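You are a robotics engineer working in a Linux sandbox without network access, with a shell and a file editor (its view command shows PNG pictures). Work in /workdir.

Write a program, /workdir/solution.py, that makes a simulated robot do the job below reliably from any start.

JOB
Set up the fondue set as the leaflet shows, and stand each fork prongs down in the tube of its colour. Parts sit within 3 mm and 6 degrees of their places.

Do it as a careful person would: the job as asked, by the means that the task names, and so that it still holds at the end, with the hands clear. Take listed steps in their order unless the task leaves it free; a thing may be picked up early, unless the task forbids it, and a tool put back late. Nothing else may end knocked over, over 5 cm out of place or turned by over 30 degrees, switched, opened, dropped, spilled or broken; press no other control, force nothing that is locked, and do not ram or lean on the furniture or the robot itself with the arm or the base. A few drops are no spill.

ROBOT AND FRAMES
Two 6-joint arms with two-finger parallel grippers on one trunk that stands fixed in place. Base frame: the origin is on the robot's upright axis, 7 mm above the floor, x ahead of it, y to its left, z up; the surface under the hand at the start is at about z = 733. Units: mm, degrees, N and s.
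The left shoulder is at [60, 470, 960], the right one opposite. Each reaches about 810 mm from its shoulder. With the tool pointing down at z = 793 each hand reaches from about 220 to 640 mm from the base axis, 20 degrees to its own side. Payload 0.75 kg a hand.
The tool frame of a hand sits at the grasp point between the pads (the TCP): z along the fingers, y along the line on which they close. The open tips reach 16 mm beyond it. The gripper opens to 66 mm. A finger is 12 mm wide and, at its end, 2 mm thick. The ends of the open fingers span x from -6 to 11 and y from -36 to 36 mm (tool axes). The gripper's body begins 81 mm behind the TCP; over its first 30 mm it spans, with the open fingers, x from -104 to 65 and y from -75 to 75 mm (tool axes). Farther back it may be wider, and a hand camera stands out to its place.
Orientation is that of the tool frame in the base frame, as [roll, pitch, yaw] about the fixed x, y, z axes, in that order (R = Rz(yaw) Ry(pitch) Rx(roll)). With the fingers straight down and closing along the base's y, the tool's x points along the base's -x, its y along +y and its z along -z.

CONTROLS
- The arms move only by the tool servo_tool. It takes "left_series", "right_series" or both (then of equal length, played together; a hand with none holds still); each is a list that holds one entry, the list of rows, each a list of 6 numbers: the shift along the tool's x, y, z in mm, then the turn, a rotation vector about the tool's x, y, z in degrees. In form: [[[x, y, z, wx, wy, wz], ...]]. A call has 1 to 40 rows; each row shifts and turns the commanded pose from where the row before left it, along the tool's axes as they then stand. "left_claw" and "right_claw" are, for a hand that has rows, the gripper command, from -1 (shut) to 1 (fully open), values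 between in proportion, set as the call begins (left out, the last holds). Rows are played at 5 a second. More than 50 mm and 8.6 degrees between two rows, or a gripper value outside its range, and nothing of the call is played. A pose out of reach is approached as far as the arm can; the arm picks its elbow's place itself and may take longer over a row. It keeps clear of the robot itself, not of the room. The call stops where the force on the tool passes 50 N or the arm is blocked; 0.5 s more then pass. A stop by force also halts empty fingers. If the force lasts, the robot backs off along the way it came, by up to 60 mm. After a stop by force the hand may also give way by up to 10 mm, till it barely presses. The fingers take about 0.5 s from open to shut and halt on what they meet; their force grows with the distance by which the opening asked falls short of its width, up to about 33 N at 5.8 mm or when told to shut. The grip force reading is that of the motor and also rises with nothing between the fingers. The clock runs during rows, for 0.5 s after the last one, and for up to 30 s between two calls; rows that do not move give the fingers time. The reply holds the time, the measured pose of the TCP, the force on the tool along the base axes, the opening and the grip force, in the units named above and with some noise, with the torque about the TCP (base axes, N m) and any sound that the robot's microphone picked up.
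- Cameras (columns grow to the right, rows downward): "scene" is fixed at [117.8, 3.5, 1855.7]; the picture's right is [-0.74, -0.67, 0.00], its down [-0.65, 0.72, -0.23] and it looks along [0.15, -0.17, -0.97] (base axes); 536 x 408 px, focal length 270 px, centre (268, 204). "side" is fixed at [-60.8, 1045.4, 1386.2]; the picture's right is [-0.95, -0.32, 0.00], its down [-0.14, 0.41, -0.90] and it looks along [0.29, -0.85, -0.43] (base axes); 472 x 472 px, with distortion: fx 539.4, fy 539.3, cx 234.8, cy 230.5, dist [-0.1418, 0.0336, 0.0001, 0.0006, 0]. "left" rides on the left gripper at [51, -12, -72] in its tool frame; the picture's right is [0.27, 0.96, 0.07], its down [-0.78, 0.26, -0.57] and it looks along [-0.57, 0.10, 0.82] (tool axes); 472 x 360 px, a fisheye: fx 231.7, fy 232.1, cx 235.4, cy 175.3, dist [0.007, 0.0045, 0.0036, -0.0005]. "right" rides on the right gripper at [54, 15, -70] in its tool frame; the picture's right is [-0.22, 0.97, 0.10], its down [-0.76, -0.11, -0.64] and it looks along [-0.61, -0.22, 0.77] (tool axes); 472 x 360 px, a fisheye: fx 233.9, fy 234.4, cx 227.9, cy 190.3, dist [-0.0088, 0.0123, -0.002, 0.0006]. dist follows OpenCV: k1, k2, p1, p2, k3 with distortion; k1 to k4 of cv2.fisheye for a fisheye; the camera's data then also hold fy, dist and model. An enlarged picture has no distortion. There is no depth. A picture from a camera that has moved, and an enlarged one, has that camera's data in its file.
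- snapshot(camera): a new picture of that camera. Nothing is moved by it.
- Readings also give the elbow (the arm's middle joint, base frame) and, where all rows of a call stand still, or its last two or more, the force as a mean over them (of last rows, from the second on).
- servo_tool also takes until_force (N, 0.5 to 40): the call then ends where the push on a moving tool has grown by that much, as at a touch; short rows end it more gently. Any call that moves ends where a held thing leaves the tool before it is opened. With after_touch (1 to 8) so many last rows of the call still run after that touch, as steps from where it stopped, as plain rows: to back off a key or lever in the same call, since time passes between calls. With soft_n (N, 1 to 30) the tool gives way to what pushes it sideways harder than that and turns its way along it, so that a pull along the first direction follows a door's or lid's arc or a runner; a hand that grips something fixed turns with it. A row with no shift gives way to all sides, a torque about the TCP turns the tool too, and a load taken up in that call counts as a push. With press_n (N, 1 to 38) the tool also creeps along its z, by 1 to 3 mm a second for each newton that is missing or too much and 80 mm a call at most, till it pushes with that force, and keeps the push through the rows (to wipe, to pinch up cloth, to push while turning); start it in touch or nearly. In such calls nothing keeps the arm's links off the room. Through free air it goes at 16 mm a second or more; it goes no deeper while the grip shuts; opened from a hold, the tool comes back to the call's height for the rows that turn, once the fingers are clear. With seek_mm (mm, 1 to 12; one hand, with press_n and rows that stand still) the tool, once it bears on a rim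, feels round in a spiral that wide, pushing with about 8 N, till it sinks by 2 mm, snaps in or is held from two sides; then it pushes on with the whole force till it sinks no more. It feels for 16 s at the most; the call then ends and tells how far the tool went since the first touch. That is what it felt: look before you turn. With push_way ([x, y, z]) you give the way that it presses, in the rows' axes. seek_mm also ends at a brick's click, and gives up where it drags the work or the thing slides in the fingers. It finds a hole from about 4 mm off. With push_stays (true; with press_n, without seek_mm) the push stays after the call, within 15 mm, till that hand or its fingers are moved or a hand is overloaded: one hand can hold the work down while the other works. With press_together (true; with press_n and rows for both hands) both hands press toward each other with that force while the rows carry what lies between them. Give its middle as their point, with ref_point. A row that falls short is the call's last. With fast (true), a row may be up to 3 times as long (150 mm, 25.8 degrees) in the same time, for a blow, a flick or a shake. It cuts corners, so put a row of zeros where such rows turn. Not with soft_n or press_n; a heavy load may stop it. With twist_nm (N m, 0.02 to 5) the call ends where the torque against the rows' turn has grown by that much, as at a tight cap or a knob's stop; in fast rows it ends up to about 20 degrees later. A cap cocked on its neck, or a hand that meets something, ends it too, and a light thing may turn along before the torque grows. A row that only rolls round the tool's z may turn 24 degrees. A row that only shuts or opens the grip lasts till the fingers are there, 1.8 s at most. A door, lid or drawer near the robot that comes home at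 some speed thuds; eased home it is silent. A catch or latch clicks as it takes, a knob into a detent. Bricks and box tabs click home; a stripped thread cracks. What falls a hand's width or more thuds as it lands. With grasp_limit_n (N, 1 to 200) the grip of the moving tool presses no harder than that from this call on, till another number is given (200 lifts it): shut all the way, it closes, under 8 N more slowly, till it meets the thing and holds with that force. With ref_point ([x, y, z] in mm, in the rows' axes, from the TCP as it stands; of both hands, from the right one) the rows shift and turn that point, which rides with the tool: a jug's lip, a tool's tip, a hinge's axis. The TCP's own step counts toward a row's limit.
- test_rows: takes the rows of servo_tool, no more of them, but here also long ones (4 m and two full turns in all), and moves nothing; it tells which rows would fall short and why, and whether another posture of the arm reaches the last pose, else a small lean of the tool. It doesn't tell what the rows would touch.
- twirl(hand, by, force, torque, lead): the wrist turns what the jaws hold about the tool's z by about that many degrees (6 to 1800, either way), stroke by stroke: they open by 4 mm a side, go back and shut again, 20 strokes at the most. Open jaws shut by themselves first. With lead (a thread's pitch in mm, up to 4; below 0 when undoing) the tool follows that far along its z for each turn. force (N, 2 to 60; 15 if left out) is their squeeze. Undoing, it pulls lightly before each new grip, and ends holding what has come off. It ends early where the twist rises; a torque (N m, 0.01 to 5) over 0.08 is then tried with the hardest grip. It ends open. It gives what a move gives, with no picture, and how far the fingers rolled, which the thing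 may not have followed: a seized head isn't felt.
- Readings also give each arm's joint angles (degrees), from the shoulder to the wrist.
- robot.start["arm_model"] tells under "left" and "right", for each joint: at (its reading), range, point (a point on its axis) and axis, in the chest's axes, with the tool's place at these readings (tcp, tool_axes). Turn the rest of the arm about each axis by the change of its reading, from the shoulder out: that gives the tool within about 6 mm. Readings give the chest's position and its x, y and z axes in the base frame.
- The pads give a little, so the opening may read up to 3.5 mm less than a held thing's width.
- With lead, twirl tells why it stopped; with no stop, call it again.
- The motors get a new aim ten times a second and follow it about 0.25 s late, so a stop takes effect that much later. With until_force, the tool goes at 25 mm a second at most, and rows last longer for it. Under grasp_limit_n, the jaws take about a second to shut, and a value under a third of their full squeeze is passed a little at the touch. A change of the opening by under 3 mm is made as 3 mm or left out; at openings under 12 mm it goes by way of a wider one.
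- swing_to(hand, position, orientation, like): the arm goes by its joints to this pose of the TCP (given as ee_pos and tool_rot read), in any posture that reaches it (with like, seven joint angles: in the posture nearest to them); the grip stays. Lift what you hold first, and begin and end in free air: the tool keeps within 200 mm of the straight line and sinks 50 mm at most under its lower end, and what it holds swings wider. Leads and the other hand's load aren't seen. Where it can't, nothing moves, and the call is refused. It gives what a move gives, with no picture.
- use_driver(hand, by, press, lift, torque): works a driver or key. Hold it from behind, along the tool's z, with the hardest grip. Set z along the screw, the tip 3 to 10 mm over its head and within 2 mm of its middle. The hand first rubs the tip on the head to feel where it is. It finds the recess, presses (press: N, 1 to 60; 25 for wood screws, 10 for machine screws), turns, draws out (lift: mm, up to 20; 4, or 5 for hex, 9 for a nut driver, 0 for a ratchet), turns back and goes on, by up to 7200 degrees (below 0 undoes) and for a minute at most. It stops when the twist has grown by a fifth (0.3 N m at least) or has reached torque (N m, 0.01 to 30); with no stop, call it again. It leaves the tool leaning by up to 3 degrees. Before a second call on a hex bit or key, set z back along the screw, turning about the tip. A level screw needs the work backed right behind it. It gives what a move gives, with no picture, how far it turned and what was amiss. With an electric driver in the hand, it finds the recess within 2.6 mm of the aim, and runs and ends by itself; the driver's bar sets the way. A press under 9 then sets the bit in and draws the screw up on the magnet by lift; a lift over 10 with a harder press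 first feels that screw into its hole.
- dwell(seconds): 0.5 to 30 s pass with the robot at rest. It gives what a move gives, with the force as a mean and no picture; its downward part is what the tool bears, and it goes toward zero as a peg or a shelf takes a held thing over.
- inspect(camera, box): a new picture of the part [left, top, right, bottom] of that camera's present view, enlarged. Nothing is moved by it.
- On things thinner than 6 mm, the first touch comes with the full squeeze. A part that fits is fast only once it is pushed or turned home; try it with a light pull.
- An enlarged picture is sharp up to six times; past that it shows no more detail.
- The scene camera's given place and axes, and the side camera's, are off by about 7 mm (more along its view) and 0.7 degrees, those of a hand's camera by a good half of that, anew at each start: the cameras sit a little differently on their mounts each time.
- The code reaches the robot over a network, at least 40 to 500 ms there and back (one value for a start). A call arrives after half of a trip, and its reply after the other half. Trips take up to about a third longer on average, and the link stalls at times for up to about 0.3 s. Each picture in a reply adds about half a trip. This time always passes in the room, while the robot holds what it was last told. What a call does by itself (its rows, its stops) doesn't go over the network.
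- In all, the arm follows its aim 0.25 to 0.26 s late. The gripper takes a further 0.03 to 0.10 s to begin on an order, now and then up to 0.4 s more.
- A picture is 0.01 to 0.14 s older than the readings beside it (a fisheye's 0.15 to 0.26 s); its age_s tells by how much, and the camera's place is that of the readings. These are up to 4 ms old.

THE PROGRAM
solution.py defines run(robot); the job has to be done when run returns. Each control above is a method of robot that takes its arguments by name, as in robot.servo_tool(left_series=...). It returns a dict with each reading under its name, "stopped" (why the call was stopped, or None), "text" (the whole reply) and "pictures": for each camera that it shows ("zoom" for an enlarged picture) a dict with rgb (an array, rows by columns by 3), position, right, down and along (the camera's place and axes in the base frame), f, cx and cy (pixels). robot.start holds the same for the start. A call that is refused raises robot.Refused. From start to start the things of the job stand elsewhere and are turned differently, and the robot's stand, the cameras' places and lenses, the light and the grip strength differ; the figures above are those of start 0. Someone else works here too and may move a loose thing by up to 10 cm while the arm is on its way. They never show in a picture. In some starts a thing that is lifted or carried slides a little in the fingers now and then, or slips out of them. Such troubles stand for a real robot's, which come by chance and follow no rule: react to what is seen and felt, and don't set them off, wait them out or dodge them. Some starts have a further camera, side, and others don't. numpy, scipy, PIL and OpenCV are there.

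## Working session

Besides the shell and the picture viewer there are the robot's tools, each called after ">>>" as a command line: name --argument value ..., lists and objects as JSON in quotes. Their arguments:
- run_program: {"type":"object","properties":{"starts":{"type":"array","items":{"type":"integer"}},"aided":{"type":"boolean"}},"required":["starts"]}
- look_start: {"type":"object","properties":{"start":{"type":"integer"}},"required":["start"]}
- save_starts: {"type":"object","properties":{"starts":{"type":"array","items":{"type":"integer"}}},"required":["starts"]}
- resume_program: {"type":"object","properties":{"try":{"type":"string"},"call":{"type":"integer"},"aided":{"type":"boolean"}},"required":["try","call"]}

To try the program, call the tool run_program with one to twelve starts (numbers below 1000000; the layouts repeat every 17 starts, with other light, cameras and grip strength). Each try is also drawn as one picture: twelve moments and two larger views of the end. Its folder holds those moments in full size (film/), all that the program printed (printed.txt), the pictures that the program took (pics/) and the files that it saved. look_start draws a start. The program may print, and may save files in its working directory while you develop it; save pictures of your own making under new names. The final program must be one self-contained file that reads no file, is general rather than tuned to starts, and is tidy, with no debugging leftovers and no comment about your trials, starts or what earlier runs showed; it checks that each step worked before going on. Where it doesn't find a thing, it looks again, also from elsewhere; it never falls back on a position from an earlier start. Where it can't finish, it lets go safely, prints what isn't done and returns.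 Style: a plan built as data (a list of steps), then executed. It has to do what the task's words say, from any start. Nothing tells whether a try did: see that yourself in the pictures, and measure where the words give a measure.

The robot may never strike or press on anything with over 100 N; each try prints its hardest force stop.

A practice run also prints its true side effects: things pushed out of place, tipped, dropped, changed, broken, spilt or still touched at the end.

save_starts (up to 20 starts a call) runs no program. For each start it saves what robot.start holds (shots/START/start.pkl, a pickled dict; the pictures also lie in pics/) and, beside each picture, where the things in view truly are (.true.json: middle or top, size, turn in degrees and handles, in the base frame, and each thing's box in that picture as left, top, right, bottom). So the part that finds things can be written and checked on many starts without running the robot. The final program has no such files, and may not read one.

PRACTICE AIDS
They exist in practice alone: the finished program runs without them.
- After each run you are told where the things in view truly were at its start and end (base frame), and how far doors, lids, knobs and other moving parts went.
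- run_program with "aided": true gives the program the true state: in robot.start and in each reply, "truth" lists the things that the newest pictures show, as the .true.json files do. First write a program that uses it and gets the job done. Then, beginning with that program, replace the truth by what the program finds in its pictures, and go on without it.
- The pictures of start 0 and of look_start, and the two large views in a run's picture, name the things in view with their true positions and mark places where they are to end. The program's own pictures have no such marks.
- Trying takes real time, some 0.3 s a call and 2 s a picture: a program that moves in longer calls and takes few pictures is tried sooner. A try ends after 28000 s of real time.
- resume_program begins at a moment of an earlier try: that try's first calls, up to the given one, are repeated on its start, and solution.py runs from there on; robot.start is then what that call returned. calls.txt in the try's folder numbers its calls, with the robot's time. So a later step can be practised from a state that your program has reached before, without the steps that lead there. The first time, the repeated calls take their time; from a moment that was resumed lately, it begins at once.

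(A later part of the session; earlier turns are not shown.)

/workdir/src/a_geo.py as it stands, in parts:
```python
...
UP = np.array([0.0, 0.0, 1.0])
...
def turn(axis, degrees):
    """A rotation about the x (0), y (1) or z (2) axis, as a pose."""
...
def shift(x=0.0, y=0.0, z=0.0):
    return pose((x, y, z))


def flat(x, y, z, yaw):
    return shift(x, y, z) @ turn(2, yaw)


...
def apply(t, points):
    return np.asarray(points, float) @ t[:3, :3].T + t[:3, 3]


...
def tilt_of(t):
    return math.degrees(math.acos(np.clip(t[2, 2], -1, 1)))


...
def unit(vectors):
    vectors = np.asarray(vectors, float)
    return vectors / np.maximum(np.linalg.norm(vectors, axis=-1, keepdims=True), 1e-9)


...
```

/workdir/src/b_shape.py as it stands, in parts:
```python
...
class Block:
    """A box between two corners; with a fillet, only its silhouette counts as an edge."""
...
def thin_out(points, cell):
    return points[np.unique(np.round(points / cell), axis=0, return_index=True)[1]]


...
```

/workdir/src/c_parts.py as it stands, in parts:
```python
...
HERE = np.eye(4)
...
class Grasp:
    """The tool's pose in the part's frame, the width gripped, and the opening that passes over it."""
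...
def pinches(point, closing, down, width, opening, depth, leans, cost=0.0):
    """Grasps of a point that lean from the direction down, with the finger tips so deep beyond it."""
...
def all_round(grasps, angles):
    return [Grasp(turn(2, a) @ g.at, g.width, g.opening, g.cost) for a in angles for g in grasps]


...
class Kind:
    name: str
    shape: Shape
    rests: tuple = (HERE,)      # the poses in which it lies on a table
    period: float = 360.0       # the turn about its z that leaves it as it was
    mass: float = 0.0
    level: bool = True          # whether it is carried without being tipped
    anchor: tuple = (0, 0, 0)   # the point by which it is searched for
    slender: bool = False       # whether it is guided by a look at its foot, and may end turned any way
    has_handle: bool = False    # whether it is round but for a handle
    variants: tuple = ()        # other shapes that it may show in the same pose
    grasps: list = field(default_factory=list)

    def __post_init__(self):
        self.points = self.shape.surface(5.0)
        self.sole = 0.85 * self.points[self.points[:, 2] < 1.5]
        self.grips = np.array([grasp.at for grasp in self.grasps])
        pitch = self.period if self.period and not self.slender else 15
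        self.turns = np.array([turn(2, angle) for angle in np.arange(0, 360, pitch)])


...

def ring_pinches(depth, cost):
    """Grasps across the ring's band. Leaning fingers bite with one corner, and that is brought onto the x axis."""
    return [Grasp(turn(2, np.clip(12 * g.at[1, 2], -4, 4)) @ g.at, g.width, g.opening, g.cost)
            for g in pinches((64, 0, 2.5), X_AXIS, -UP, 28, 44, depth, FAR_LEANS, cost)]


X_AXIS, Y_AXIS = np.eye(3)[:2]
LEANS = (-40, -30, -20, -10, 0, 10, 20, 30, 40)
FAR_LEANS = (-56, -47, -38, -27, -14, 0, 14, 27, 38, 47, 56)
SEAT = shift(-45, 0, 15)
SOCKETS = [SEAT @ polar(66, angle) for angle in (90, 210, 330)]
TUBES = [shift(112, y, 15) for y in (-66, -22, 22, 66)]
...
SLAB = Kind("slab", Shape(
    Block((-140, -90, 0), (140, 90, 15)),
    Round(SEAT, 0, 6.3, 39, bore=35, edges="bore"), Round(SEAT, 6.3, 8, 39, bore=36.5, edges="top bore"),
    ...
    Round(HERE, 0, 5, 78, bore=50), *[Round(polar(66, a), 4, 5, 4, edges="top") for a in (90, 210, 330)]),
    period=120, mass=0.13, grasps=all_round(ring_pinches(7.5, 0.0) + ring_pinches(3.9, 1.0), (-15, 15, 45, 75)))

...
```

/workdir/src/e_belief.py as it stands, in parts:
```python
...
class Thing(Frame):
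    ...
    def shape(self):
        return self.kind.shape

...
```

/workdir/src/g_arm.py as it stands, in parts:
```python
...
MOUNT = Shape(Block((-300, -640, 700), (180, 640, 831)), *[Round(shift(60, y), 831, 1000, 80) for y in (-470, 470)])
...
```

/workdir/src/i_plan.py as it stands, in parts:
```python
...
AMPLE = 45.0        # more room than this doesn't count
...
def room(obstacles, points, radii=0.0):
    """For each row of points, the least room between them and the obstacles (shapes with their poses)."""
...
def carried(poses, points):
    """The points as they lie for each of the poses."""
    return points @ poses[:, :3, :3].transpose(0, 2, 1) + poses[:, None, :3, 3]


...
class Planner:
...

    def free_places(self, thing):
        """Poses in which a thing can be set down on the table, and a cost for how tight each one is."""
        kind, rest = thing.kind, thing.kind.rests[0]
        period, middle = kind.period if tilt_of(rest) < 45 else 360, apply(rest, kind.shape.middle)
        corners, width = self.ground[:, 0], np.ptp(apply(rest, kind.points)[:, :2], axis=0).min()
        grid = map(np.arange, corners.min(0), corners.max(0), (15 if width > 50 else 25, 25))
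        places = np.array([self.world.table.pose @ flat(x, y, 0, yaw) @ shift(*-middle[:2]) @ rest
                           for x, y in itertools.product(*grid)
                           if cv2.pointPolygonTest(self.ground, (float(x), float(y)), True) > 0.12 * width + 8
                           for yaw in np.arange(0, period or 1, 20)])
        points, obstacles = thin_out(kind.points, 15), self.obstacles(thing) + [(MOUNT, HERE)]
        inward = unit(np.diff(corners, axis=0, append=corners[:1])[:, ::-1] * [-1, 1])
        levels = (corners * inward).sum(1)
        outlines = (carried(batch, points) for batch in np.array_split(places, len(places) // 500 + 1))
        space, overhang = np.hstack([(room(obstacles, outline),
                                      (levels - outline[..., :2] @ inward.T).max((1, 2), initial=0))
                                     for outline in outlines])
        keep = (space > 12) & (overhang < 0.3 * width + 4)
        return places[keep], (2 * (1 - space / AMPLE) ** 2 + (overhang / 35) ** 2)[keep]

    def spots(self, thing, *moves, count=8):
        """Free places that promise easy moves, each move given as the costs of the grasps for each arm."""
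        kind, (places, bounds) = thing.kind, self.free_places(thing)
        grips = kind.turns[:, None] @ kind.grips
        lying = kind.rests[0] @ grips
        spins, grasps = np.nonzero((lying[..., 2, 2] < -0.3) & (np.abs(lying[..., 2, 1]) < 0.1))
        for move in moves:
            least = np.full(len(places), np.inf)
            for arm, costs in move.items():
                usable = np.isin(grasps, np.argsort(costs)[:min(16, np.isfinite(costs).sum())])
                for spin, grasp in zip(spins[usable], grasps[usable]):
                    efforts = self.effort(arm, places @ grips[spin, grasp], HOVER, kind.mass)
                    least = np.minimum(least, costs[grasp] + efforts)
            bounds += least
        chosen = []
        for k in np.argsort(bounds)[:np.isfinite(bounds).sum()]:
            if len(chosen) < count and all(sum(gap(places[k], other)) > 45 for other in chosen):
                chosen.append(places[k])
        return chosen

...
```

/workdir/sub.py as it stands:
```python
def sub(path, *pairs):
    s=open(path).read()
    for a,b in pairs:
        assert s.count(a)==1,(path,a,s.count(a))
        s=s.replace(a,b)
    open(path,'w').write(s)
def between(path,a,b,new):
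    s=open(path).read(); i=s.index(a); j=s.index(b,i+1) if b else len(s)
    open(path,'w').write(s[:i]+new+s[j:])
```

```bash
cd /workdir && grep -h -E "RES|Error" runs/037*/log.txt | cut -c7-150
```

```text
#84 RES left 7.5 38 200 None 14/0/26.0 14/0/26.0 18/3/26.0 30/3/26.0 48/2/26.0 48/2/26.0
#120 RES left 11 38 200 None 14/0/26.0 15/1/26.0 21/5/26.0 32/5/26.0 48/5/26.0 47/7/26.0
#160 RES left 7.5 14 200 None 14/0/26.0 15/1/26.0 19/4/26.0 28/5/26.0 45/5/26.0 45/5/26.0
#189 RES left 7.5 38 12 None 14/0/26.0 14/0/27.3 SLIP
#223 RES left 5.5 27 200 None 14/0/26.0 14/0/26.0 18/3/26.0 23/8/26.0 SLIP
#255 RES left 3.9 14 14 None 14/0/26.5 14/0/26.0 17/4/26.3 SLIP
#286 RES left 3.9 14 200 None 14/0/26.0 14/0/26.0 17/4/26.0 SLIP
#87 RES left 7.5 38 200 None 14/0/27.2 15/1/27.2 20/4/27.1 26/10/27.2 35/16/26.1 35/16/26.1
#125 RES left 11 38 200 None 14/0/27.9 16/1/27.8 23/12/27.6 28/17/27.5 38/25/27.4 39/25/27.4
#163 RES left 7.5 14 200 None 14/0/26.1 16/1/26.0 25/1/26.0 35/1/26.0 51/1/26.0 51/2/26.0
#200 RES left 7.5 38 12 None 14/0/27.4 16/2/27.4 20/10/27.3 23/16/26.4 SLIP
#237 RES left 5.5 27 200 None 14/0/26.0 15/0/26.0 21/2/26.0 34/2/26.0 53/1/26.0 53/2/26.0
#272 RES left 3.9 14 14 None 14/0/26.0 16/2/26.1 20/5/26.3 SLIP
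#310 RES left 3.9 14 200 None 14/0/26.0 15/0/26.0 19/3/26.0 33/3/26.0 50/3/26.0 50/3/26.0
```

```bash
cd /workdir && python3 - <<'E'
from sub import *
between('src/c_parts.py','def ring_pinches(','X_AXIS, Y_AXIS =','''def ring_pinches():
    """Grasps across the ring's band. Firm ones reach below it. Where it lies flat, only the fingers' tips
    can bite, with one corner if they lean, and that corner is brought onto the x axis."""
    firm, weak = (pinches((64, 0, 2.5), X_AXIS, -UP, 28, 42, depth, FAR_LEANS) for depth in (8, 3.9))
    return firm + [Grasp(turn(2, np.clip(12 * g.at[1, 2], -4, 4)) @ g.at, g.width, g.opening, 6 + 10 * g.cost)
                   for g in weak]


''')
sub('src/c_parts.py',('''    period=120, mass=0.13, grasps=all_round(ring_pinches(7.5, 0.0) + ring_pinches(3.9, 1.0), (-15, 15, 45, 75)))''',
'''    period=120, mass=0.13, thin=True, grasps=all_round(ring_pinches(), (-15, 15, 45, 75)))'''),
('''    variants: tuple = ()''','''    thin: bool = False          # whether it is hard to grip where it lies flat
    variants: tuple = ()'''))
between('src/i_plan.py','    def free_places(','    def spots(','''    def flat_places(self, kind, width):
        """Poses in which a thing lies on the table."""
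        rest, corners = kind.rests[0], self.ground[:, 0]
        period, middle = kind.period if tilt_of(rest) < 45 else 360, apply(rest, kind.shape.middle)
        grid = map(np.arange, corners.min(0), corners.max(0), (15 if width > 50 else 25, 25))
        return [self.world.table.pose @ flat(x, y, 0, yaw) @ shift(*-middle[:2]) @ rest
                for x, y in itertools.product(*grid)
                if cv2.pointPolygonTest(self.ground, (float(x), float(y)), True) > 0.12 * width + 8
                for yaw in np.arange(0, period or 1, 20)]

    def propped_places(self, kind, width):
        """Poses in which a thin round thing leans on an edge of the slab, so that fingers can reach below it."""
        length, breadth, height = SLAB_CORNER
        edges = [turn(2, heading) @ shift(out, along, height)
                 for heading, (out, half) in zip(range(0, 360, 90), 2 * [(length, breadth), (breadth, length)])
                 for along in range(30 - half, half - 29, 20)]
        return [self.world.slab.pose @ edge @ turn(1, math.degrees(math.asin(height / (width - overlap))))
                @ flat(width / 2 - overlap, 0, 0, yaw)
                for edge in edges for overlap in (14, 21, 28) for yaw in np.arange(0, kind.period, 10)]

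    def free_places(self, thing):
        """Poses in which a thing can be set down, and a cost for how tight or awkward each one is."""
        kind, corners = thing.kind, self.ground[:, 0]
        width = np.ptp(apply(kind.rests[0], kind.points)[:, :2], axis=0).min()
        lying = self.flat_places(kind, width)
        places = np.array(lying + (self.propped_places(kind, width) if kind.thin and self.world.slab.located else []))
        propped = np.arange(len(places)) >= len(lying)
        raised = places + propped[:, None, None] * (shift(z=14) - HERE)
        points, obstacles = thin_out(kind.points, 15), self.obstacles(thing) + [(MOUNT, HERE)]
        inward = unit(np.diff(corners, axis=0, append=corners[:1])[:, ::-1] * [-1, 1])
        levels = (corners * inward).sum(1)
        outlines = (carried(batch, points) for batch in np.array_split(raised, len(places) // 500 + 1))
        space, overhang = np.hstack([(room(obstacles, outline),
                                      (levels - outline[..., :2] @ inward.T).max((1, 2), initial=0))
                                     for outline in outlines])
        keep = (space > 12) & (overhang < 0.3 * width + 4)
        return places[keep], (2 * (1 - space / AMPLE) ** 2 + (overhang / 35) ** 2 + 12 * kind.thin * ~propped)[keep]

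''')
sub('src/c_parts.py',('''SEAT = shift(-45, 0, 15)
''','''SLAB_CORNER = (140, 90, 15)
SEAT = shift(-45, 0, 15)
'''),('Block((-140, -90, 0), (140, 90, 15))','Block((-140, -90, 0), SLAB_CORNER)'))
E
sed -n '/^def between/,$p' sub.py; grep -n "X_AXIS, Y_AXIS =\|def spots" src/*.py; cat t_plan.py; ls shots | tr '\n' ' '
```

```text
def between(path,a,b,new):
    s=open(path).read(); i=s.index(a); j=s.index(b,i+1) if b else len(s)
    open(path,'w').write(s[:i]+new+s[j:])
src/c_parts.py:85:X_AXIS, Y_AXIS = np.eye(3)[:2]
src/i_plan.py:189:    def spots(self, thing, *moves, count=8):
exec(open('dev.py').read())
import truth
def world_of(s):
    st=pickle.load(open(f'shots/{s}/start.pkl','rb'))
    class R: start=st
    w=World(R); T=truth.things(s); z=[t for t in T if t['name']=='slate slab'][0]['foot_top_z'][0]; w.table.nominal=shift(z=z); w.belief.covariance*=1e-3
    free={k.name:[t for t in w.things if t.kind is k] for k in NAMES.values()}
    for t in T:
        k=NAMES.get(t['name'])
        if not k or not free[k.name]: continue
        if k is FORK: P=flat(*t['centre'],t['yaw'])@turn(1,-90)
        else: P=flat(*t['centre'],t['yaw'])
        P=P@shift(*-np.array(CENTRE[k.name])); P[2,3]=z+(6 if k is FORK else 12 if k is RING else 5 if k is LEG else 0)
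        free[k.name].pop().put(w.table,inverse(w.table.pose)@P,np.zeros((6,6)))
    for a in w.arms: a.joints=solve(inverse(a.shoulder)@flat(230,a.sign*680,1080,a.sign*50)@turn(1,180)); a.parked=True
    return w
if __name__=='__main__':
  for s in map(int,sys.argv[1:]):
    w=world_of(s); P=Planner(w); P.mark_ground(); S=w.slab.pose; t0=time.time(); line=''
    for st in make_plan(w,dict(zip(COLOURS,TUBES))):
        out=[]; th=next(p for p in st.parts if not p.seated); th.seated=True; rise=st.depth+25
        if not th.located: line+=' ?'; continue
        for _ in range(3):
            try: m=P.move_for(th,S@st.place,rise)
            except Trouble as e: out.append('NONE'); break
            a=m.arm; q0=a.joints; t1=th.pose@m.spin@m.grasp.at; k=[g is m.grasp for g in th.kind.grasps].index(True); rows=''; target=S@st.place
            try:
                a.opening=a.claw=m.grasp.opening; r=P.route(a,shift(z=HOVER)@t1)
                o=w.other_arm(a)
                if o.held:
                    a.joints=a.joints_for(t1); a.held=th; th.put(a.hand,inverse(m.grasp.at),np.zeros((6,6))); o.held=None; o.joints=o.joints_for(shift(z=HOVER)@o.hand.pose); P.route(o,Worker.parking(o)); o.joints=o.joints_for(Worker.parking(o))
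                a.joints=a.joints_for(shift(z=HOVER)@t1); a.held=th; a.opening=m.grasp.width; a.claw=0; th.put(a.hand,inverse(m.grasp.at),np.zeros((6,6)))
                target=m.spot if m.spot is not None and False else P.place_for(a,m.spot@th.kind.turns,25) if m.spot is not None else P.place_for(a,target@th.kind.turns,rise)
                r2=P.route(a,shift(z=rise if m.spot is None else 25)@target@m.grasp.at)
            except Trouble as e: rows='NOROUTE'
            t=inverse(m.grasp.at)[:3,3]
            out.append('%s%.0f%s'%(a.side[0],m.cost,rows)+('(%.0f)'%(np.degrees(np.arctan2(t[2]-12,3-t[0])),) if th.kind is FORK and m.spot is None else ''))
            if th.kind.mass>.1: out[-1]+='[%.1f %.1f d%d]'%(burden(a.joints_for(t1),th.kind.mass),burden(a.joints_for(target@m.grasp.at),th.kind.mass),k%11)
            if m.spot is not None and False: a.joints=a.joints_for(target@m.grasp.at); continue
            a.held=None; a.joints=q0; th.put(w.table,inverse(w.table.pose)@target,np.zeros((6,6)))
            if m.spot is None: break
        line+=' '+'>'.join(out)
    print(s,S[:2,3].round(),round(yaw_of(S)),line.replace(', ',','),'t%.0f'%(time.time()-t0),flush=True)
0 1 10 11 12 13 14 15 16 2 3 4 5 6 7 8 9 
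```

```bash
cd /workdir && wc -l src/*.py && cat build.sh && cat src/c_parts.py
```

```text
   123 src/a_geo.py
   184 src/b_shape.py
   157 src/c_parts.py
   249 src/d_view.py
   102 src/e_belief.py
    96 src/f_top.py
   378 src/g_arm.py
   243 src/h_world.py
   294 src/i_plan.py
   469 src/j_work.py
    76 src/k_main.py
  2371 total
#!/bin/bash
# build.sh            -> final program;  build.sh dev [extra.py] -> instrumented
cd /workdir
cat src/*.py > solution.py
if [ "$1" = dev ]; then cat devtools.py dev_tail.py $2 >> solution.py; fi
python3 -m py_compile solution.py && wc -l solution.py


# ---------------------------------------------------------------------------
# The parts of the set: their shapes, and the ways to grip them
# ---------------------------------------------------------------------------

HERE = np.eye(4)
FINGER_TIP, FINGER_MIDDLE, FINGER_HALF = 16.0, 3.0, 5.7
TIPS = np.array([FINGER_MIDDLE, 0, FINGER_TIP])
WIDEST = 66.0


@dataclass
class Grasp:
    """The tool's pose in the part's frame, the width gripped, and the opening that passes over it."""
    at: np.ndarray
    width: float
    opening: float
    cost: float


def pinches(point, closing, down, width, opening, depth, leans, cost=0.0):
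    """Grasps of a point that lean from the direction down, with the finger tips so deep beyond it."""
    found = []
    for y, lean in itertools.product((unit(closing), -unit(closing)), leans):
        slant = math.radians(min(abs(lean), 35))
        inset = (depth - FINGER_HALF * math.sin(slant)) / math.cos(slant)
        frame = pose(point, np.c_[np.cross(y, down), y, down])
        at = frame @ turn(1, lean) @ shift(-FINGER_MIDDLE, 0, inset - FINGER_TIP)
        found.append(Grasp(at, width, opening, cost + (lean / 40) ** 2))
    return found


def all_round(grasps, angles):
    return [Grasp(turn(2, a) @ g.at, g.width, g.opening, g.cost) for a in angles for g in grasps]


@dataclass
class Kind:
    name: str
    shape: Shape
    rests: tuple = (HERE,)      # the poses in which it lies on a table
    period: float = 360.0       # the turn about its z that leaves it as it was
    mass: float = 0.0
    level: bool = True          # whether it is carried without being tipped
    anchor: tuple = (0, 0, 0)   # the point by which it is searched for
    slender: bool = False       # whether it is guided by a look at its foot, and may end turned any way
    has_handle: bool = False    # whether it is round but for a handle
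    thin: bool = False          # whether it is hard to grip where it lies flat
    variants: tuple = ()        # other shapes that it may show in the same pose
    grasps: list = field(default_factory=list)

    def __post_init__(self):
        self.points = self.shape.surface(5.0)
        self.sole = 0.85 * self.points[self.points[:, 2] < 1.5]
        self.grips = np.array([grasp.at for grasp in self.grasps])
        pitch = self.period if self.period and not self.slender else 15
        self.turns = np.array([turn(2, angle) for angle in np.arange(0, 360, pitch)])


def burner_handle(z):
    return (Block((-2.8, -50.3, z - 1.5), (2.8, -34, z + 1.5), fillet=0.01),
            Block((-5.7, -88, z - 5.1), (5.7, -50.3, z + 5.1), fillet=2))


def fork_shape(angle):
    """A fork whose prongs are turned by this angle against the faces of its handle."""
    long, at = ((0, 4), (1, 5), (2, 6), (3, 7)), turn(2, angle)
    return Shape(Block((-6, -6, 180), (6, 6, 205), fillet=2), Block((-6, -6, 125), (6, 6, 180), fillet=2),
                 Round(HERE, 38.5, 125, 2, edges="flank bottom"),
                 Wedge((26, -4.1, 4.1, -0.9, 0.9), (38.5, -2.2, 2.2, -0.9, 0.9), long, at),
                 Wedge((23.5, -1.4, 1.4, -0.9, 0.9), (26, -1.4, 1.4, -0.9, 0.9), ((0, 1), (2, 3)), at),
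                 *[Wedge((0, 3.3, 3.7, -0.9, 0.9), (26, 1.25, 4.1, -0.9, 0.9), (*long, (1, 2)), at @ turn(2, half))
                   for half in (0, 180)], clarity=0.82)


def ring_pinches():
    """Grasps across the ring's band. Firm ones reach below it. Where it lies flat, only the fingers' tips
    can bite, with one corner if they lean, and that corner is brought onto the x axis."""
    firm, weak = (pinches((64, 0, 2.5), X_AXIS, -UP, 28, 42, depth, FAR_LEANS) for depth in (8, 3.9))
    return firm + [Grasp(turn(2, np.clip(12 * g.at[1, 2], -4, 4)) @ g.at, g.width, g.opening, 6 + 10 * g.cost)
                   for g in weak]


X_AXIS, Y_AXIS = np.eye(3)[:2]
LEANS = (-40, -30, -20, -10, 0, 10, 20, 30, 40)
FAR_LEANS = (-56, -47, -38, -27, -14, 0, 14, 27, 38, 47, 56)
SLAB_CORNER = (140, 90, 15)
SEAT = shift(-45, 0, 15)
SOCKETS = [SEAT @ polar(66, angle) for angle in (90, 210, 330)]
TUBES = [shift(112, y, 15) for y in (-66, -22, 22, 66)]
BLOCK_HOLES = [shift(x, 0, 5) for x in (-42, 0, 42)]
FLOOR = shift(z=2)      # of the seat, the sockets and the tubes
POT_HANDLE = shift(-70, 0, 49.6) @ turn(1, -84.4)
POT_WALL = turn(1, 3.6)[:3, :3]

SLAB = Kind("slab", Shape(
    Block((-140, -90, 0), SLAB_CORNER),
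    Round(SEAT, 0, 6.3, 39, bore=35, edges="bore"), Round(SEAT, 6.3, 8, 39, bore=36.5, edges="top bore"),
    *[Round(at, 0, 23.9, 10, bore=6.3, edges="bore flank") for at in SOCKETS],
    *[Round(at, 23.9, 25, 10, bore=7.5, edges="top bore") for at in SOCKETS],
    *[Round(at, 0, 58, 7.8, bore=4.8, edges="flank") for at in TUBES],
    *[Round(at, 58, 70, 9.2, bore=4.8, edges="bottom flank bore") for at in TUBES],
    *[Round(at, 70, 72, 9.2, bore=7, edges="top bore") for at in TUBES]),
    grasps=[grasp for at, angle in itertools.product(SOCKETS, range(0, 180, 20))
            for grasp in pinches(apply(at, 15 * UP), turn(2, angle)[:3, 0], -UP, 20, 32, 7, LEANS,
                                 norm(at[:2, 3]) / 20)])

CUP = Kind("burner cup", Shape(
    Round(HERE, 1, 22, 34, bore=31.1), Round(HERE, 0, 4, 33, edges=""), *burner_handle(14.4)),
    mass=0.03, has_handle=True, grasps=pinches((0, -64, 14.4), X_AXIS, -UP, 11.4, 26, 9, LEANS)
    + all_round(pinches((32, 0, 17), X_AXIS, -UP, 4, 18, 6, LEANS, 1.0), range(-30, 211, 30)))

TIN = Kind("fuel tin", Shape(Round(HERE, 0, 28, 29.25), Round(HERE, 27, 28, 27.05, edges="top")),
           period=0, mass=0.03, grasps=pinches((0, 0, 25), Y_AXIS, -UP, 59, WIDEST, 4.5, LEANS))

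COVER = Kind("burner cover", Shape(
    Round(HERE, 0, 15, 34, bore=13), *[Round(polar(22, a), 14, 15, 3.35, edges="top") for a in range(0, 360, 45)],
    *burner_handle(9.5)),
    mass=0.02, has_handle=True, grasps=pinches((0, -64, 9.5), X_AXIS, -UP, 11.4, 26, 7.5, LEANS)
    + all_round(pinches((22.8, 0, 13), X_AXIS, -UP, 22, 33, 2.5, LEANS, 2.0), range(-45, 226, 45)))

LEG = Kind("stove leg", Shape(
    Round(HERE, 0, 80, 6), Round(HERE, 80, 87, 3.4, edges="flank"), Round(HERE, 87, 89, 3.4, 1.3, edges="top flank")),
    rests=(HERE, shift(z=6) @ turn(1, 90) @ shift(z=-44)), period=0, mass=0.02, level=False,
    grasps=pinches((0, 0, 68), Y_AXIS, -UP, 12, 26, 7, (-65, -50, -40, -30, -20, 20, 30, 40, 50, 65))
    + pinches((0, 0, 66), Y_AXIS, -X_AXIS, 12, 26, 4.5, (-45, -35, 35, 45), 2.0))

RING = Kind("iron ring", Shape(
    Round(HERE, 0, 5, 78, bore=50), *[Round(polar(66, a), 4, 5, 4, edges="top") for a in (90, 210, 330)]),
    period=120, mass=0.13, thin=True, grasps=all_round(ring_pinches(), (-15, 15, 45, 75)))

POT = Kind("caquelon", Shape(
    Round(HERE, 0, 7.3, 57, 60.7, edges="bottom flank"),
    Round(HERE, 7.3, 29, 60.7, 71.8, bore=61.5, edges="flank top"),
    Round(HERE, 29, 63.6, 71.8, 74, bore=70.9, edges="top bore flank"),
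    Round(POT_HANDLE, 3, 22.3, 5.9, edges="flank"), Round(POT_HANDLE, 22.3, 82.8, 8.9)),
    mass=0.21, has_handle=True,
    grasps=all_round(pinches((71.9, 0, 54), POT_WALL @ X_AXIS, POT_WALL @ -UP, 3, 24, 10, FAR_LEANS),
                     range(-135, 136, 15)))

FORK = Kind("fork", fork_shape(0), rests=(shift(z=6) @ turn(1, -90) @ shift(z=-102.5),), period=90, mass=0.01,
            level=False, anchor=(0, 0, 192.5), slender=True, variants=(fork_shape(90),),
            grasps=pinches((0, 0, 158), Y_AXIS, -X_AXIS, 12, 24, 4.3, range(-40, 41, 8))
            + pinches((0, 0, 150), Y_AXIS, -X_AXIS, 12, 22, 2, range(-30, 31, 10), 2.0))

BLOCK = Kind("leg block", Shape(Block((-62, -26, 0), (62, 26, 25))), period=180)

REST = Kind("wooden rest", Shape(
    Block((-40, -75, 0), (-30, 75, 12)), Block((30, -75, 0), (40, 75, 12)), Block((-30, -7, 0), (30, 7, 5))),
    period=180)

LEAFLET = Kind("leaflet", Shape(Block((-210, 0, -2), (210, 297, 0), turn(0, 62), fillet=0.01),
                                Block((59, 13, 0), (166, 82, 0.1), turn(0, 62), fillet=0.01)))

# The forks' caps and the tubes' collars against grey, as logarithms: red over green, and yellow over blue.
COLOURS = {"red": (0.74, 0.5), "yellow": (0.04, 0.76), "green": (-0.45, 0.12), "blue": (-0.29, -0.52)}
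```

```bash
cd /workdir && cat src/i_plan.py
```

```text
# ---------------------------------------------------------------------------
# Planning: grasps, places to set a thing down, routes and viewpoints
# ---------------------------------------------------------------------------

AMPLE = 45.0        # more room than this doesn't count
HOVER = 45.0        # how high over a grasp the hand comes and goes
RELEASE = 12.0      # how far the fingers open to let go
REACH = 703.0       # how far from a shoulder the slab's seat may lie
ELBOW_ROOM = 12.0   # how much more room the other arm is given than things are


def room(obstacles, points, radii=0.0):
    """For each row of points, the least room between them and the obstacles (shapes with their poses)."""
    spots, radii = points.reshape(-1, 3), np.broadcast_to(radii, points.shape[:-1]).ravel()
    least, columns = np.full(len(spots), AMPLE), np.ascontiguousarray(spots.T)
    for shape, place in obstacles:
        corners, near = apply(place, shape.corners), np.ones(len(spots), bool)
        for values, low, high in zip(columns, corners.min(0) - AMPLE, corners.max(0) + AMPLE):
            near &= (values + radii > low) & (values - radii < high)
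        if near.any():
            least[near] = np.minimum(least[near], shape.distance(apply(inverse(place), spots[near])) - radii[near])
    return least.reshape(points.shape[:-1]).min(-1)


def crowding(spare):
    return 2.5 * (1 - np.minimum(spare / 14, 1)) ** 2


def carried(poses, points):
    """The points as they lie for each of the poses."""
    return points @ poses[:, :3, :3].transpose(0, 2, 1) + poses[:, None, :3, 3]


@dataclass
class Move:
    """One pick and place. The thing is gripped as if it were turned by spin, which leaves it as it was."""
    cost: float
    arm: Arm
    grasp: Grasp
    spin: np.ndarray
    spot: np.ndarray        # where it is set down for another grasp, if it can't go to its place at once


class Planner:
    def __init__(self, world):
        self.world = world
        self.ground = None

    def mark_ground(self):
        """Notes the outline round the things as they first lie: within it there is surely table."""
        points = np.vstack([apply(inverse(self.world.table.pose) @ thing.pose, thing.kind.points)
                            for thing in self.world.others() if thing is not self.world.leaflet])
        self.ground = cv2.convexHull(points[:, :2].astype(np.float32))

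    def obstacles(self, apart=None):
        return [(thing.shape, thing.pose) for thing in self.world.others(apart)]

    def clearance(self, arm, tools, opening, apart=None, load=None):
        """The room that the arm, with a load at its pose in the hand, has to things and to the table."""
        points, radii = hand_points(round(opening))
        if load:
            points = np.vstack([points, apply(load.local, load.kind.points)])
            radii = np.pad(radii, (0, len(load.kind.points)))
        points, links = carried(tools, points), arm.links_at(tools)
        things, other = self.obstacles(apart), self.world.other_arm(arm).claim()
        around = np.min([room(things + [(MOUNT, HERE)], points, radii), room(things, links, ARM_RADIUS),
                         room(other, points, radii + ELBOW_ROOM), room(other, links, ARM_RADIUS + ELBOW_ROOM)], 0)
        return around, (points[..., 2] - radii).min(1) - self.world.table.pose[2, 3]

    @staticmethod
    def effort(arm, tools, rise, mass, slack=0.0):
        """The strain at poses of the tool and at a height over them; fingers that don't close level add to it."""
        low, high = arm.joints_for(tools), arm.joints_for(shift(z=rise) @ tools)
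        return (np.maximum(strain(low, slack), strain(high, slack + 2))
                + burden(low, mass) + 15 * tools[..., 2, 1] ** 2)

    def grasp_costs(self, arm, thing, place, costs, rise=HOVER):
        """Adds to the cost of each grasp its least cost at a place; also gives the spins with that cost."""
        kind = thing.kind
        tools = place @ kind.turns[:, None] @ kind.grips
        costs = costs + self.effort(arm, tools, rise, kind.mass)
        costs[costs > np.sort(costs, 0)[:12][-1]] = np.inf
        openings = np.array([grasp.opening for grasp in kind.grasps])
        for opening in np.unique(openings):
            chosen = np.isfinite(costs) & (openings == opening)
            if chosen.any():
                around, over = self.clearance(arm, tools[chosen], opening, thing)
                around = np.minimum(around, self.clearance(arm, shift(z=rise) @ tools[chosen], opening, thing)[0] - 5)
                points, radii = hand_points(round(opening))
                own = room([(kind.shape, place)], carried(tools[chosen], points), radii)
                costs[chosen] += np.where((around > 0.2) & (over > -2) & (own > 1),
                                          crowding(around) - 0.7 * np.minimum(over, 0), np.inf)
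        return costs.min(0), kind.turns[costs.argmin(0)]

    @staticmethod
    def blindness(arm, kind):
        """For each grasp, a cost for how little of the held part the hand's camera sees, and how nearly edge on."""
        places = np.linalg.inv(kind.grips)
        if kind.slender:
            return 25.0 * ~arm.faces(places[:, :3, 3])
        eye = arm.camera.local[:3, 3]
        shares = np.array([(arm.faces(points) & ~whole_fingers(round(grasp.width)).hides(points, eye)).mean()
                           for grasp, points in zip(kind.grasps, carried(places, thin_out(kind.points, 10)))])
        elevations = unit(carried(kind.grips, eye[None])[:, 0] - kind.points[:, 2].max() * UP)[:, 2]
        return 4 * (1 - shares / shares.max()) ** 2 + 7 * kind.level * np.maximum(1 - elevations / 0.42, 0) ** 2

    def move_for(self, thing, target, rise, shunned=()):
        """The best way to bring a thing to its target, or else to a place from which that can be done."""
        kind, picks, puts, moves = thing.kind, {}, {}, []
        own = np.array([grasp.cost + 1.5 * sum(grasp is other for other in shunned) for grasp in kind.grasps])
        for arm in self.world.arms:
            picks[arm] = self.grasp_costs(arm, thing, thing.pose, own)
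            puts[arm] = self.grasp_costs(arm, thing, target, self.blindness(arm, kind), rise)[0]
            moves.append(self.cheapest(arm, kind, picks[arm][0] + puts[arm], picks[arm][1]))
        if min(move.cost for move in moves) > 6:
            starts, ends = {arm: picks[arm][0] for arm in picks}, {arm: puts[arm] + own for arm in puts}
            for spot in self.spots(thing, starts, ends):
                onward = 4 + min(self.grasp_costs(arm, thing, spot, ends[arm])[0].min() for arm in ends)
                moves += [self.cheapest(arm, kind, self.grasp_costs(arm, thing, spot, costs + onward)[0], spins, spot)
                          for arm, (costs, spins) in picks.items()]
        best = min(moves, key=lambda move: move.cost)
        if np.isinf(best.cost):
            raise Trouble(f"there is no way to grip the {thing.name} and to put it in its place")
        return best

    def slab_move(self):
        """A move that slides the slab nearer, if it lies beyond reach."""
        slab, arms = self.world.slab, self.world.arms
        places = np.array([HERE, *(polar(45, angle) for angle in range(0, 360, 10))]) @ slab.pose
        reaches = np.min([np.linalg.norm((places @ SEAT - arm.shoulder)[:, :2, 3], axis=1) for arm in arms], 0)
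        if reaches[0] < REACH:
            return None
        around = [(thing.shape, thing.pose) for thing in self.world.others(slab) if thing.parent is not slab]
        spot = places[np.argmin(reaches / 10 + crowding(room(around, carried(places, SLAB.points))))]
        return self.slide_for(slab, spot)

    def slide_for(self, thing, spot):
        """The best way, if there is one, to slide a thing to a spot that is close by."""
        own = np.array([grasp.cost for grasp in thing.kind.grasps])
        best = min((self.cheapest(arm, thing.kind, *self.grasp_costs(arm, thing, thing.pose, own), spot)
                    for arm in self.world.arms), key=lambda move: move.cost)
        return best if np.isfinite(best.cost) else None

    @staticmethod
    def cheapest(arm, kind, costs, spins, spot=None):
        k = np.argmin(costs)
        return Move(costs[k], arm, kind.grasps[k], spins[k], spot)

    def flat_places(self, kind, width):
        """Poses in which a thing lies on the table."""
        rest, corners = kind.rests[0], self.ground[:, 0]
        period, middle = kind.period if tilt_of(rest) < 45 else 360, apply(rest, kind.shape.middle)
        grid = map(np.arange, corners.min(0), corners.max(0), (15 if width > 50 else 25, 25))
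        return [self.world.table.pose @ flat(x, y, 0, yaw) @ shift(*-middle[:2]) @ rest
                for x, y in itertools.product(*grid)
                if cv2.pointPolygonTest(self.ground, (float(x), float(y)), True) > 0.12 * width + 8
                for yaw in np.arange(0, period or 1, 20)]

    def propped_places(self, kind, width):
        """Poses in which a thin round thing leans on an edge of the slab, so that fingers can reach below it."""
        length, breadth, height = SLAB_CORNER
        edges = [turn(2, heading) @ shift(out, along, height)
                 for heading, (out, half) in zip(range(0, 360, 90), 2 * [(length, breadth), (breadth, length)])
                 for along in range(30 - half, half - 29, 20)]
        return [self.world.slab.pose @ edge @ turn(1, math.degrees(math.asin(height / (width - overlap))))
                @ flat(width / 2 - overlap, 0, 0, yaw)
                for edge in edges for overlap in (14, 21, 28) for yaw in np.arange(0, kind.period, 10)]

    def free_places(self, thing):
        """Poses in which a thing can be set down, and a cost for how tight or awkward each one is."""
        kind, corners = thing.kind, self.ground[:, 0]
        width = np.ptp(apply(kind.rests[0], kind.points)[:, :2], axis=0).min()
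        lying = self.flat_places(kind, width)
        places = np.array(lying + (self.propped_places(kind, width) if kind.thin and self.world.slab.located else []))
        propped = np.arange(len(places)) >= len(lying)
        raised = places + propped[:, None, None] * (shift(z=14) - HERE)
        points, obstacles = thin_out(kind.points, 15), self.obstacles(thing) + [(MOUNT, HERE)]
        inward = unit(np.diff(corners, axis=0, append=corners[:1])[:, ::-1] * [-1, 1])
        levels = (corners * inward).sum(1)
        outlines = (carried(batch, points) for batch in np.array_split(raised, len(places) // 500 + 1))
        space, overhang = np.hstack([(room(obstacles, outline),
                                      (levels - outline[..., :2] @ inward.T).max((1, 2), initial=0))
                                     for outline in outlines])
        keep = (space > 12) & (overhang < 0.3 * width + 4)
        return places[keep], (2 * (1 - space / AMPLE) ** 2 + (overhang / 35) ** 2 + 12 * kind.thin * ~propped)[keep]

    def spots(self, thing, *moves, count=8):
        """Free places that promise easy moves, each move given as the costs of the grasps for each arm."""
        kind, (places, bounds) = thing.kind, self.free_places(thing)
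        grips = kind.turns[:, None] @ kind.grips
        lying = kind.rests[0] @ grips
        spins, grasps = np.nonzero((lying[..., 2, 2] < -0.3) & (np.abs(lying[..., 2, 1]) < 0.1))
        for move in moves:
            least = np.full(len(places), np.inf)
            for arm, costs in move.items():
                usable = np.isin(grasps, np.argsort(costs)[:min(16, np.isfinite(costs).sum())])
                for spin, grasp in zip(spins[usable], grasps[usable]):
                    efforts = self.effort(arm, places @ grips[spin, grasp], HOVER, kind.mass)
                    least = np.minimum(least, costs[grasp] + efforts)
            bounds += least
        chosen = []
        for k in np.argsort(bounds)[:np.isfinite(bounds).sum()]:
            if len(chosen) < count and all(sum(gap(places[k], other)) > 45 for other in chosen):
                chosen.append(places[k])
        return chosen

    def place_for(self, arm, places, rise, costs=0.0):
        """The place, among these, to which the hand best brings what it holds."""
        tools = places @ inverse(arm.held.local)
        costs = costs + self.effort(arm, tools, rise, arm.held.kind.mass, 4)
        best = np.argsort(costs)[:min(80, np.isfinite(costs).sum())]
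        if len(best):
            around, over = self.clearance(arm, tools[best], min(arm.opening + RELEASE, WIDEST), arm.held)
            costs = np.where((around > -3) & (over > -14), costs[best] + crowding(around) - np.minimum(over, 0) / 3,
                             np.inf)
            if np.isfinite(costs.min()):
                return places[best[costs.argmin()]]
        raise Trouble(f"the {arm.held.name} can't be put down the way it is held")

    @staticmethod
    def ways(arm, goal, shares):
        """Rows of poses from the hand to the goal: by the joints, or for a level load turning about the upright."""
        start = arm.hand.pose
        path = arm.joints + shares[:, None] * (arm.joints_for(goal) - arm.joints)
        found = [np.array([arm.tool_at(q) for q in path])]
        if arm.held and arm.held.kind.level:
            x, y, z = (np.array([start[:3, 3], goal[:3, 3]]) - arm.shoulder[:3, 3]).T
            first, last = np.c_[np.hypot(x, y), np.degrees(np.arctan2(y, x)), z]
            twist = yaw_of(goal @ inverse(start))
            for angle in (twist - math.copysign(360, twist), twist):
                found.insert(0, np.array([
                    pose((arm.shoulder @ polar(*(first + share * (last - first))))[:3, 3],
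                         (turn(2, share * angle) @ blend(start, turn(2, -twist) @ goal, share))[:3, :3])
                    for share in shares]))
        return found

    def doubt(self, arm):
        """By how many millimetres the hand may be off against the things."""
        return math.sqrt(np.trace(self.world.belief.doubt(arm.hand, self.world.slab)[:3, :3]))

    def route(self, arm, goal):
        """Joint readings, one for each row, that lead the hand and its load to the goal with room to spare."""
        steps, wanted, tried = np.linspace(0, 1, 31), min(20 + 1.5 * self.doubt(arm), AMPLE - 1), []
        timings = [t ** 2 * (3 - 2 * t) for t in (steps, np.clip(1.6 * steps - 0.35, 0, 1))]
        for way in (way for shares in timings for way in self.ways(arm, goal, shares)):
            outward = unit((way[:, :3, 3] - arm.shoulder[:3, 3]) * [1, 1, 0])
            for rise, draw in sorted(itertools.product((0, 25, 55, 95, 150, 220, 300), (0, 60, 140)), key=sum):
                tools = way.copy()
                tools[:, :3, 3] += np.sin(np.pi * steps)[:, None] * (rise * UP - draw * outward)
                path = arm.joints_for(tools)
                if not arm.allows(path).all() or np.abs(np.diff(path, axis=0)).max() > 30:
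                    continue
                spare = np.minimum(*self.clearance(arm, tools, max(arm.opening, arm.claw), arm.held, arm.held))
                away = np.linalg.norm(tools[:, None, :3, 3] - tools[[0, -1], :3, 3], axis=2)
                need = np.minimum((spare[[0, -1]] - 1.5 + 0.25 * away).min(1), wanted)
                if (spare >= need).all():
                    return self.paced(arm, tools, path)
                tried.append(((spare - np.minimum(need, 6)).min(), len(tried), tools, path))
        if not tried or max(tried)[0] < 0:
            raise NoWay(f"the {arm.side} arm finds no free way")
        return self.paced(arm, *max(tried)[2:])

    @staticmethod
    def paced(arm, tools, path):
        gaps = np.array([gap(a, b) for a, b in zip(tools, tools[1:])])
        efforts = np.max([gaps[:, 0], 5.5 * gaps[:, 1], 4.5 * np.abs(np.diff(path, axis=0)).max(1)], 0) / arm.pace
        marks = np.r_[0, np.cumsum(efforts + 1e-6)]
        return np.transpose([np.interp(eased(int(marks[-1]) + 1) * marks[-1], marks, q) for q in path.T])

    def viewpoints(self, arm, points, distances, seen_from=(), apart=None, along=np.zeros(3)):
        """Poses of the hand from which its camera sees the points. The best come first: those that are
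        unlike the ones it has had, and that look along a given line."""
        aim = shift(*points.mean(0))
        tools = np.array([aim @ turn(2, heading) @ turn(1, 180 - lean) @ turn(2, roll) @ shift(20, 0, -distance)
                          for lean in (10, 25, 40, 55, 68) for heading in range(0, 360, 20)
                          for roll in range(-120, 121, 40) for distance in distances])
        joints = arm.joints_for(tools)
        costs = strain(joints) + burden(joints, 0) + np.abs(joints - arm.joints).max(1) / 150
        costs += np.linalg.norm(tools[:, :3, 3] - aim[:3, 3], axis=1) / 150
        costs += 8 * (1 - abs(tools[:, :3, 2] @ along)) ** 2
        for other in seen_from:
            costs += 4 * np.exp(-np.linalg.norm((joints - other) * [1, 1, 1, 1, 1.5, 0.6], axis=1) / 50)
        best = np.argsort(costs)[:min(150, np.isfinite(costs).sum())]
        if not len(best):
            return []
        spare = np.minimum(*self.clearance(arm, shift(z=-1.5 * self.doubt(arm)) @ tools[best], arm.claw))
        best, obstacles = best[spare > 30][:60], self.obstacles(apart) + self.world.other_arm(arm).body()
        for k in best:
            eye = (tools[k] @ arm.camera.local)[:3, 3]
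            hidden = [shape.hides(apply(inverse(at), points), apply(inverse(at), eye)) for shape, at in obstacles]
            costs[k] += 8 * np.any(hidden, 0).mean()
        return tools[best[np.argsort(costs[best])]]
```

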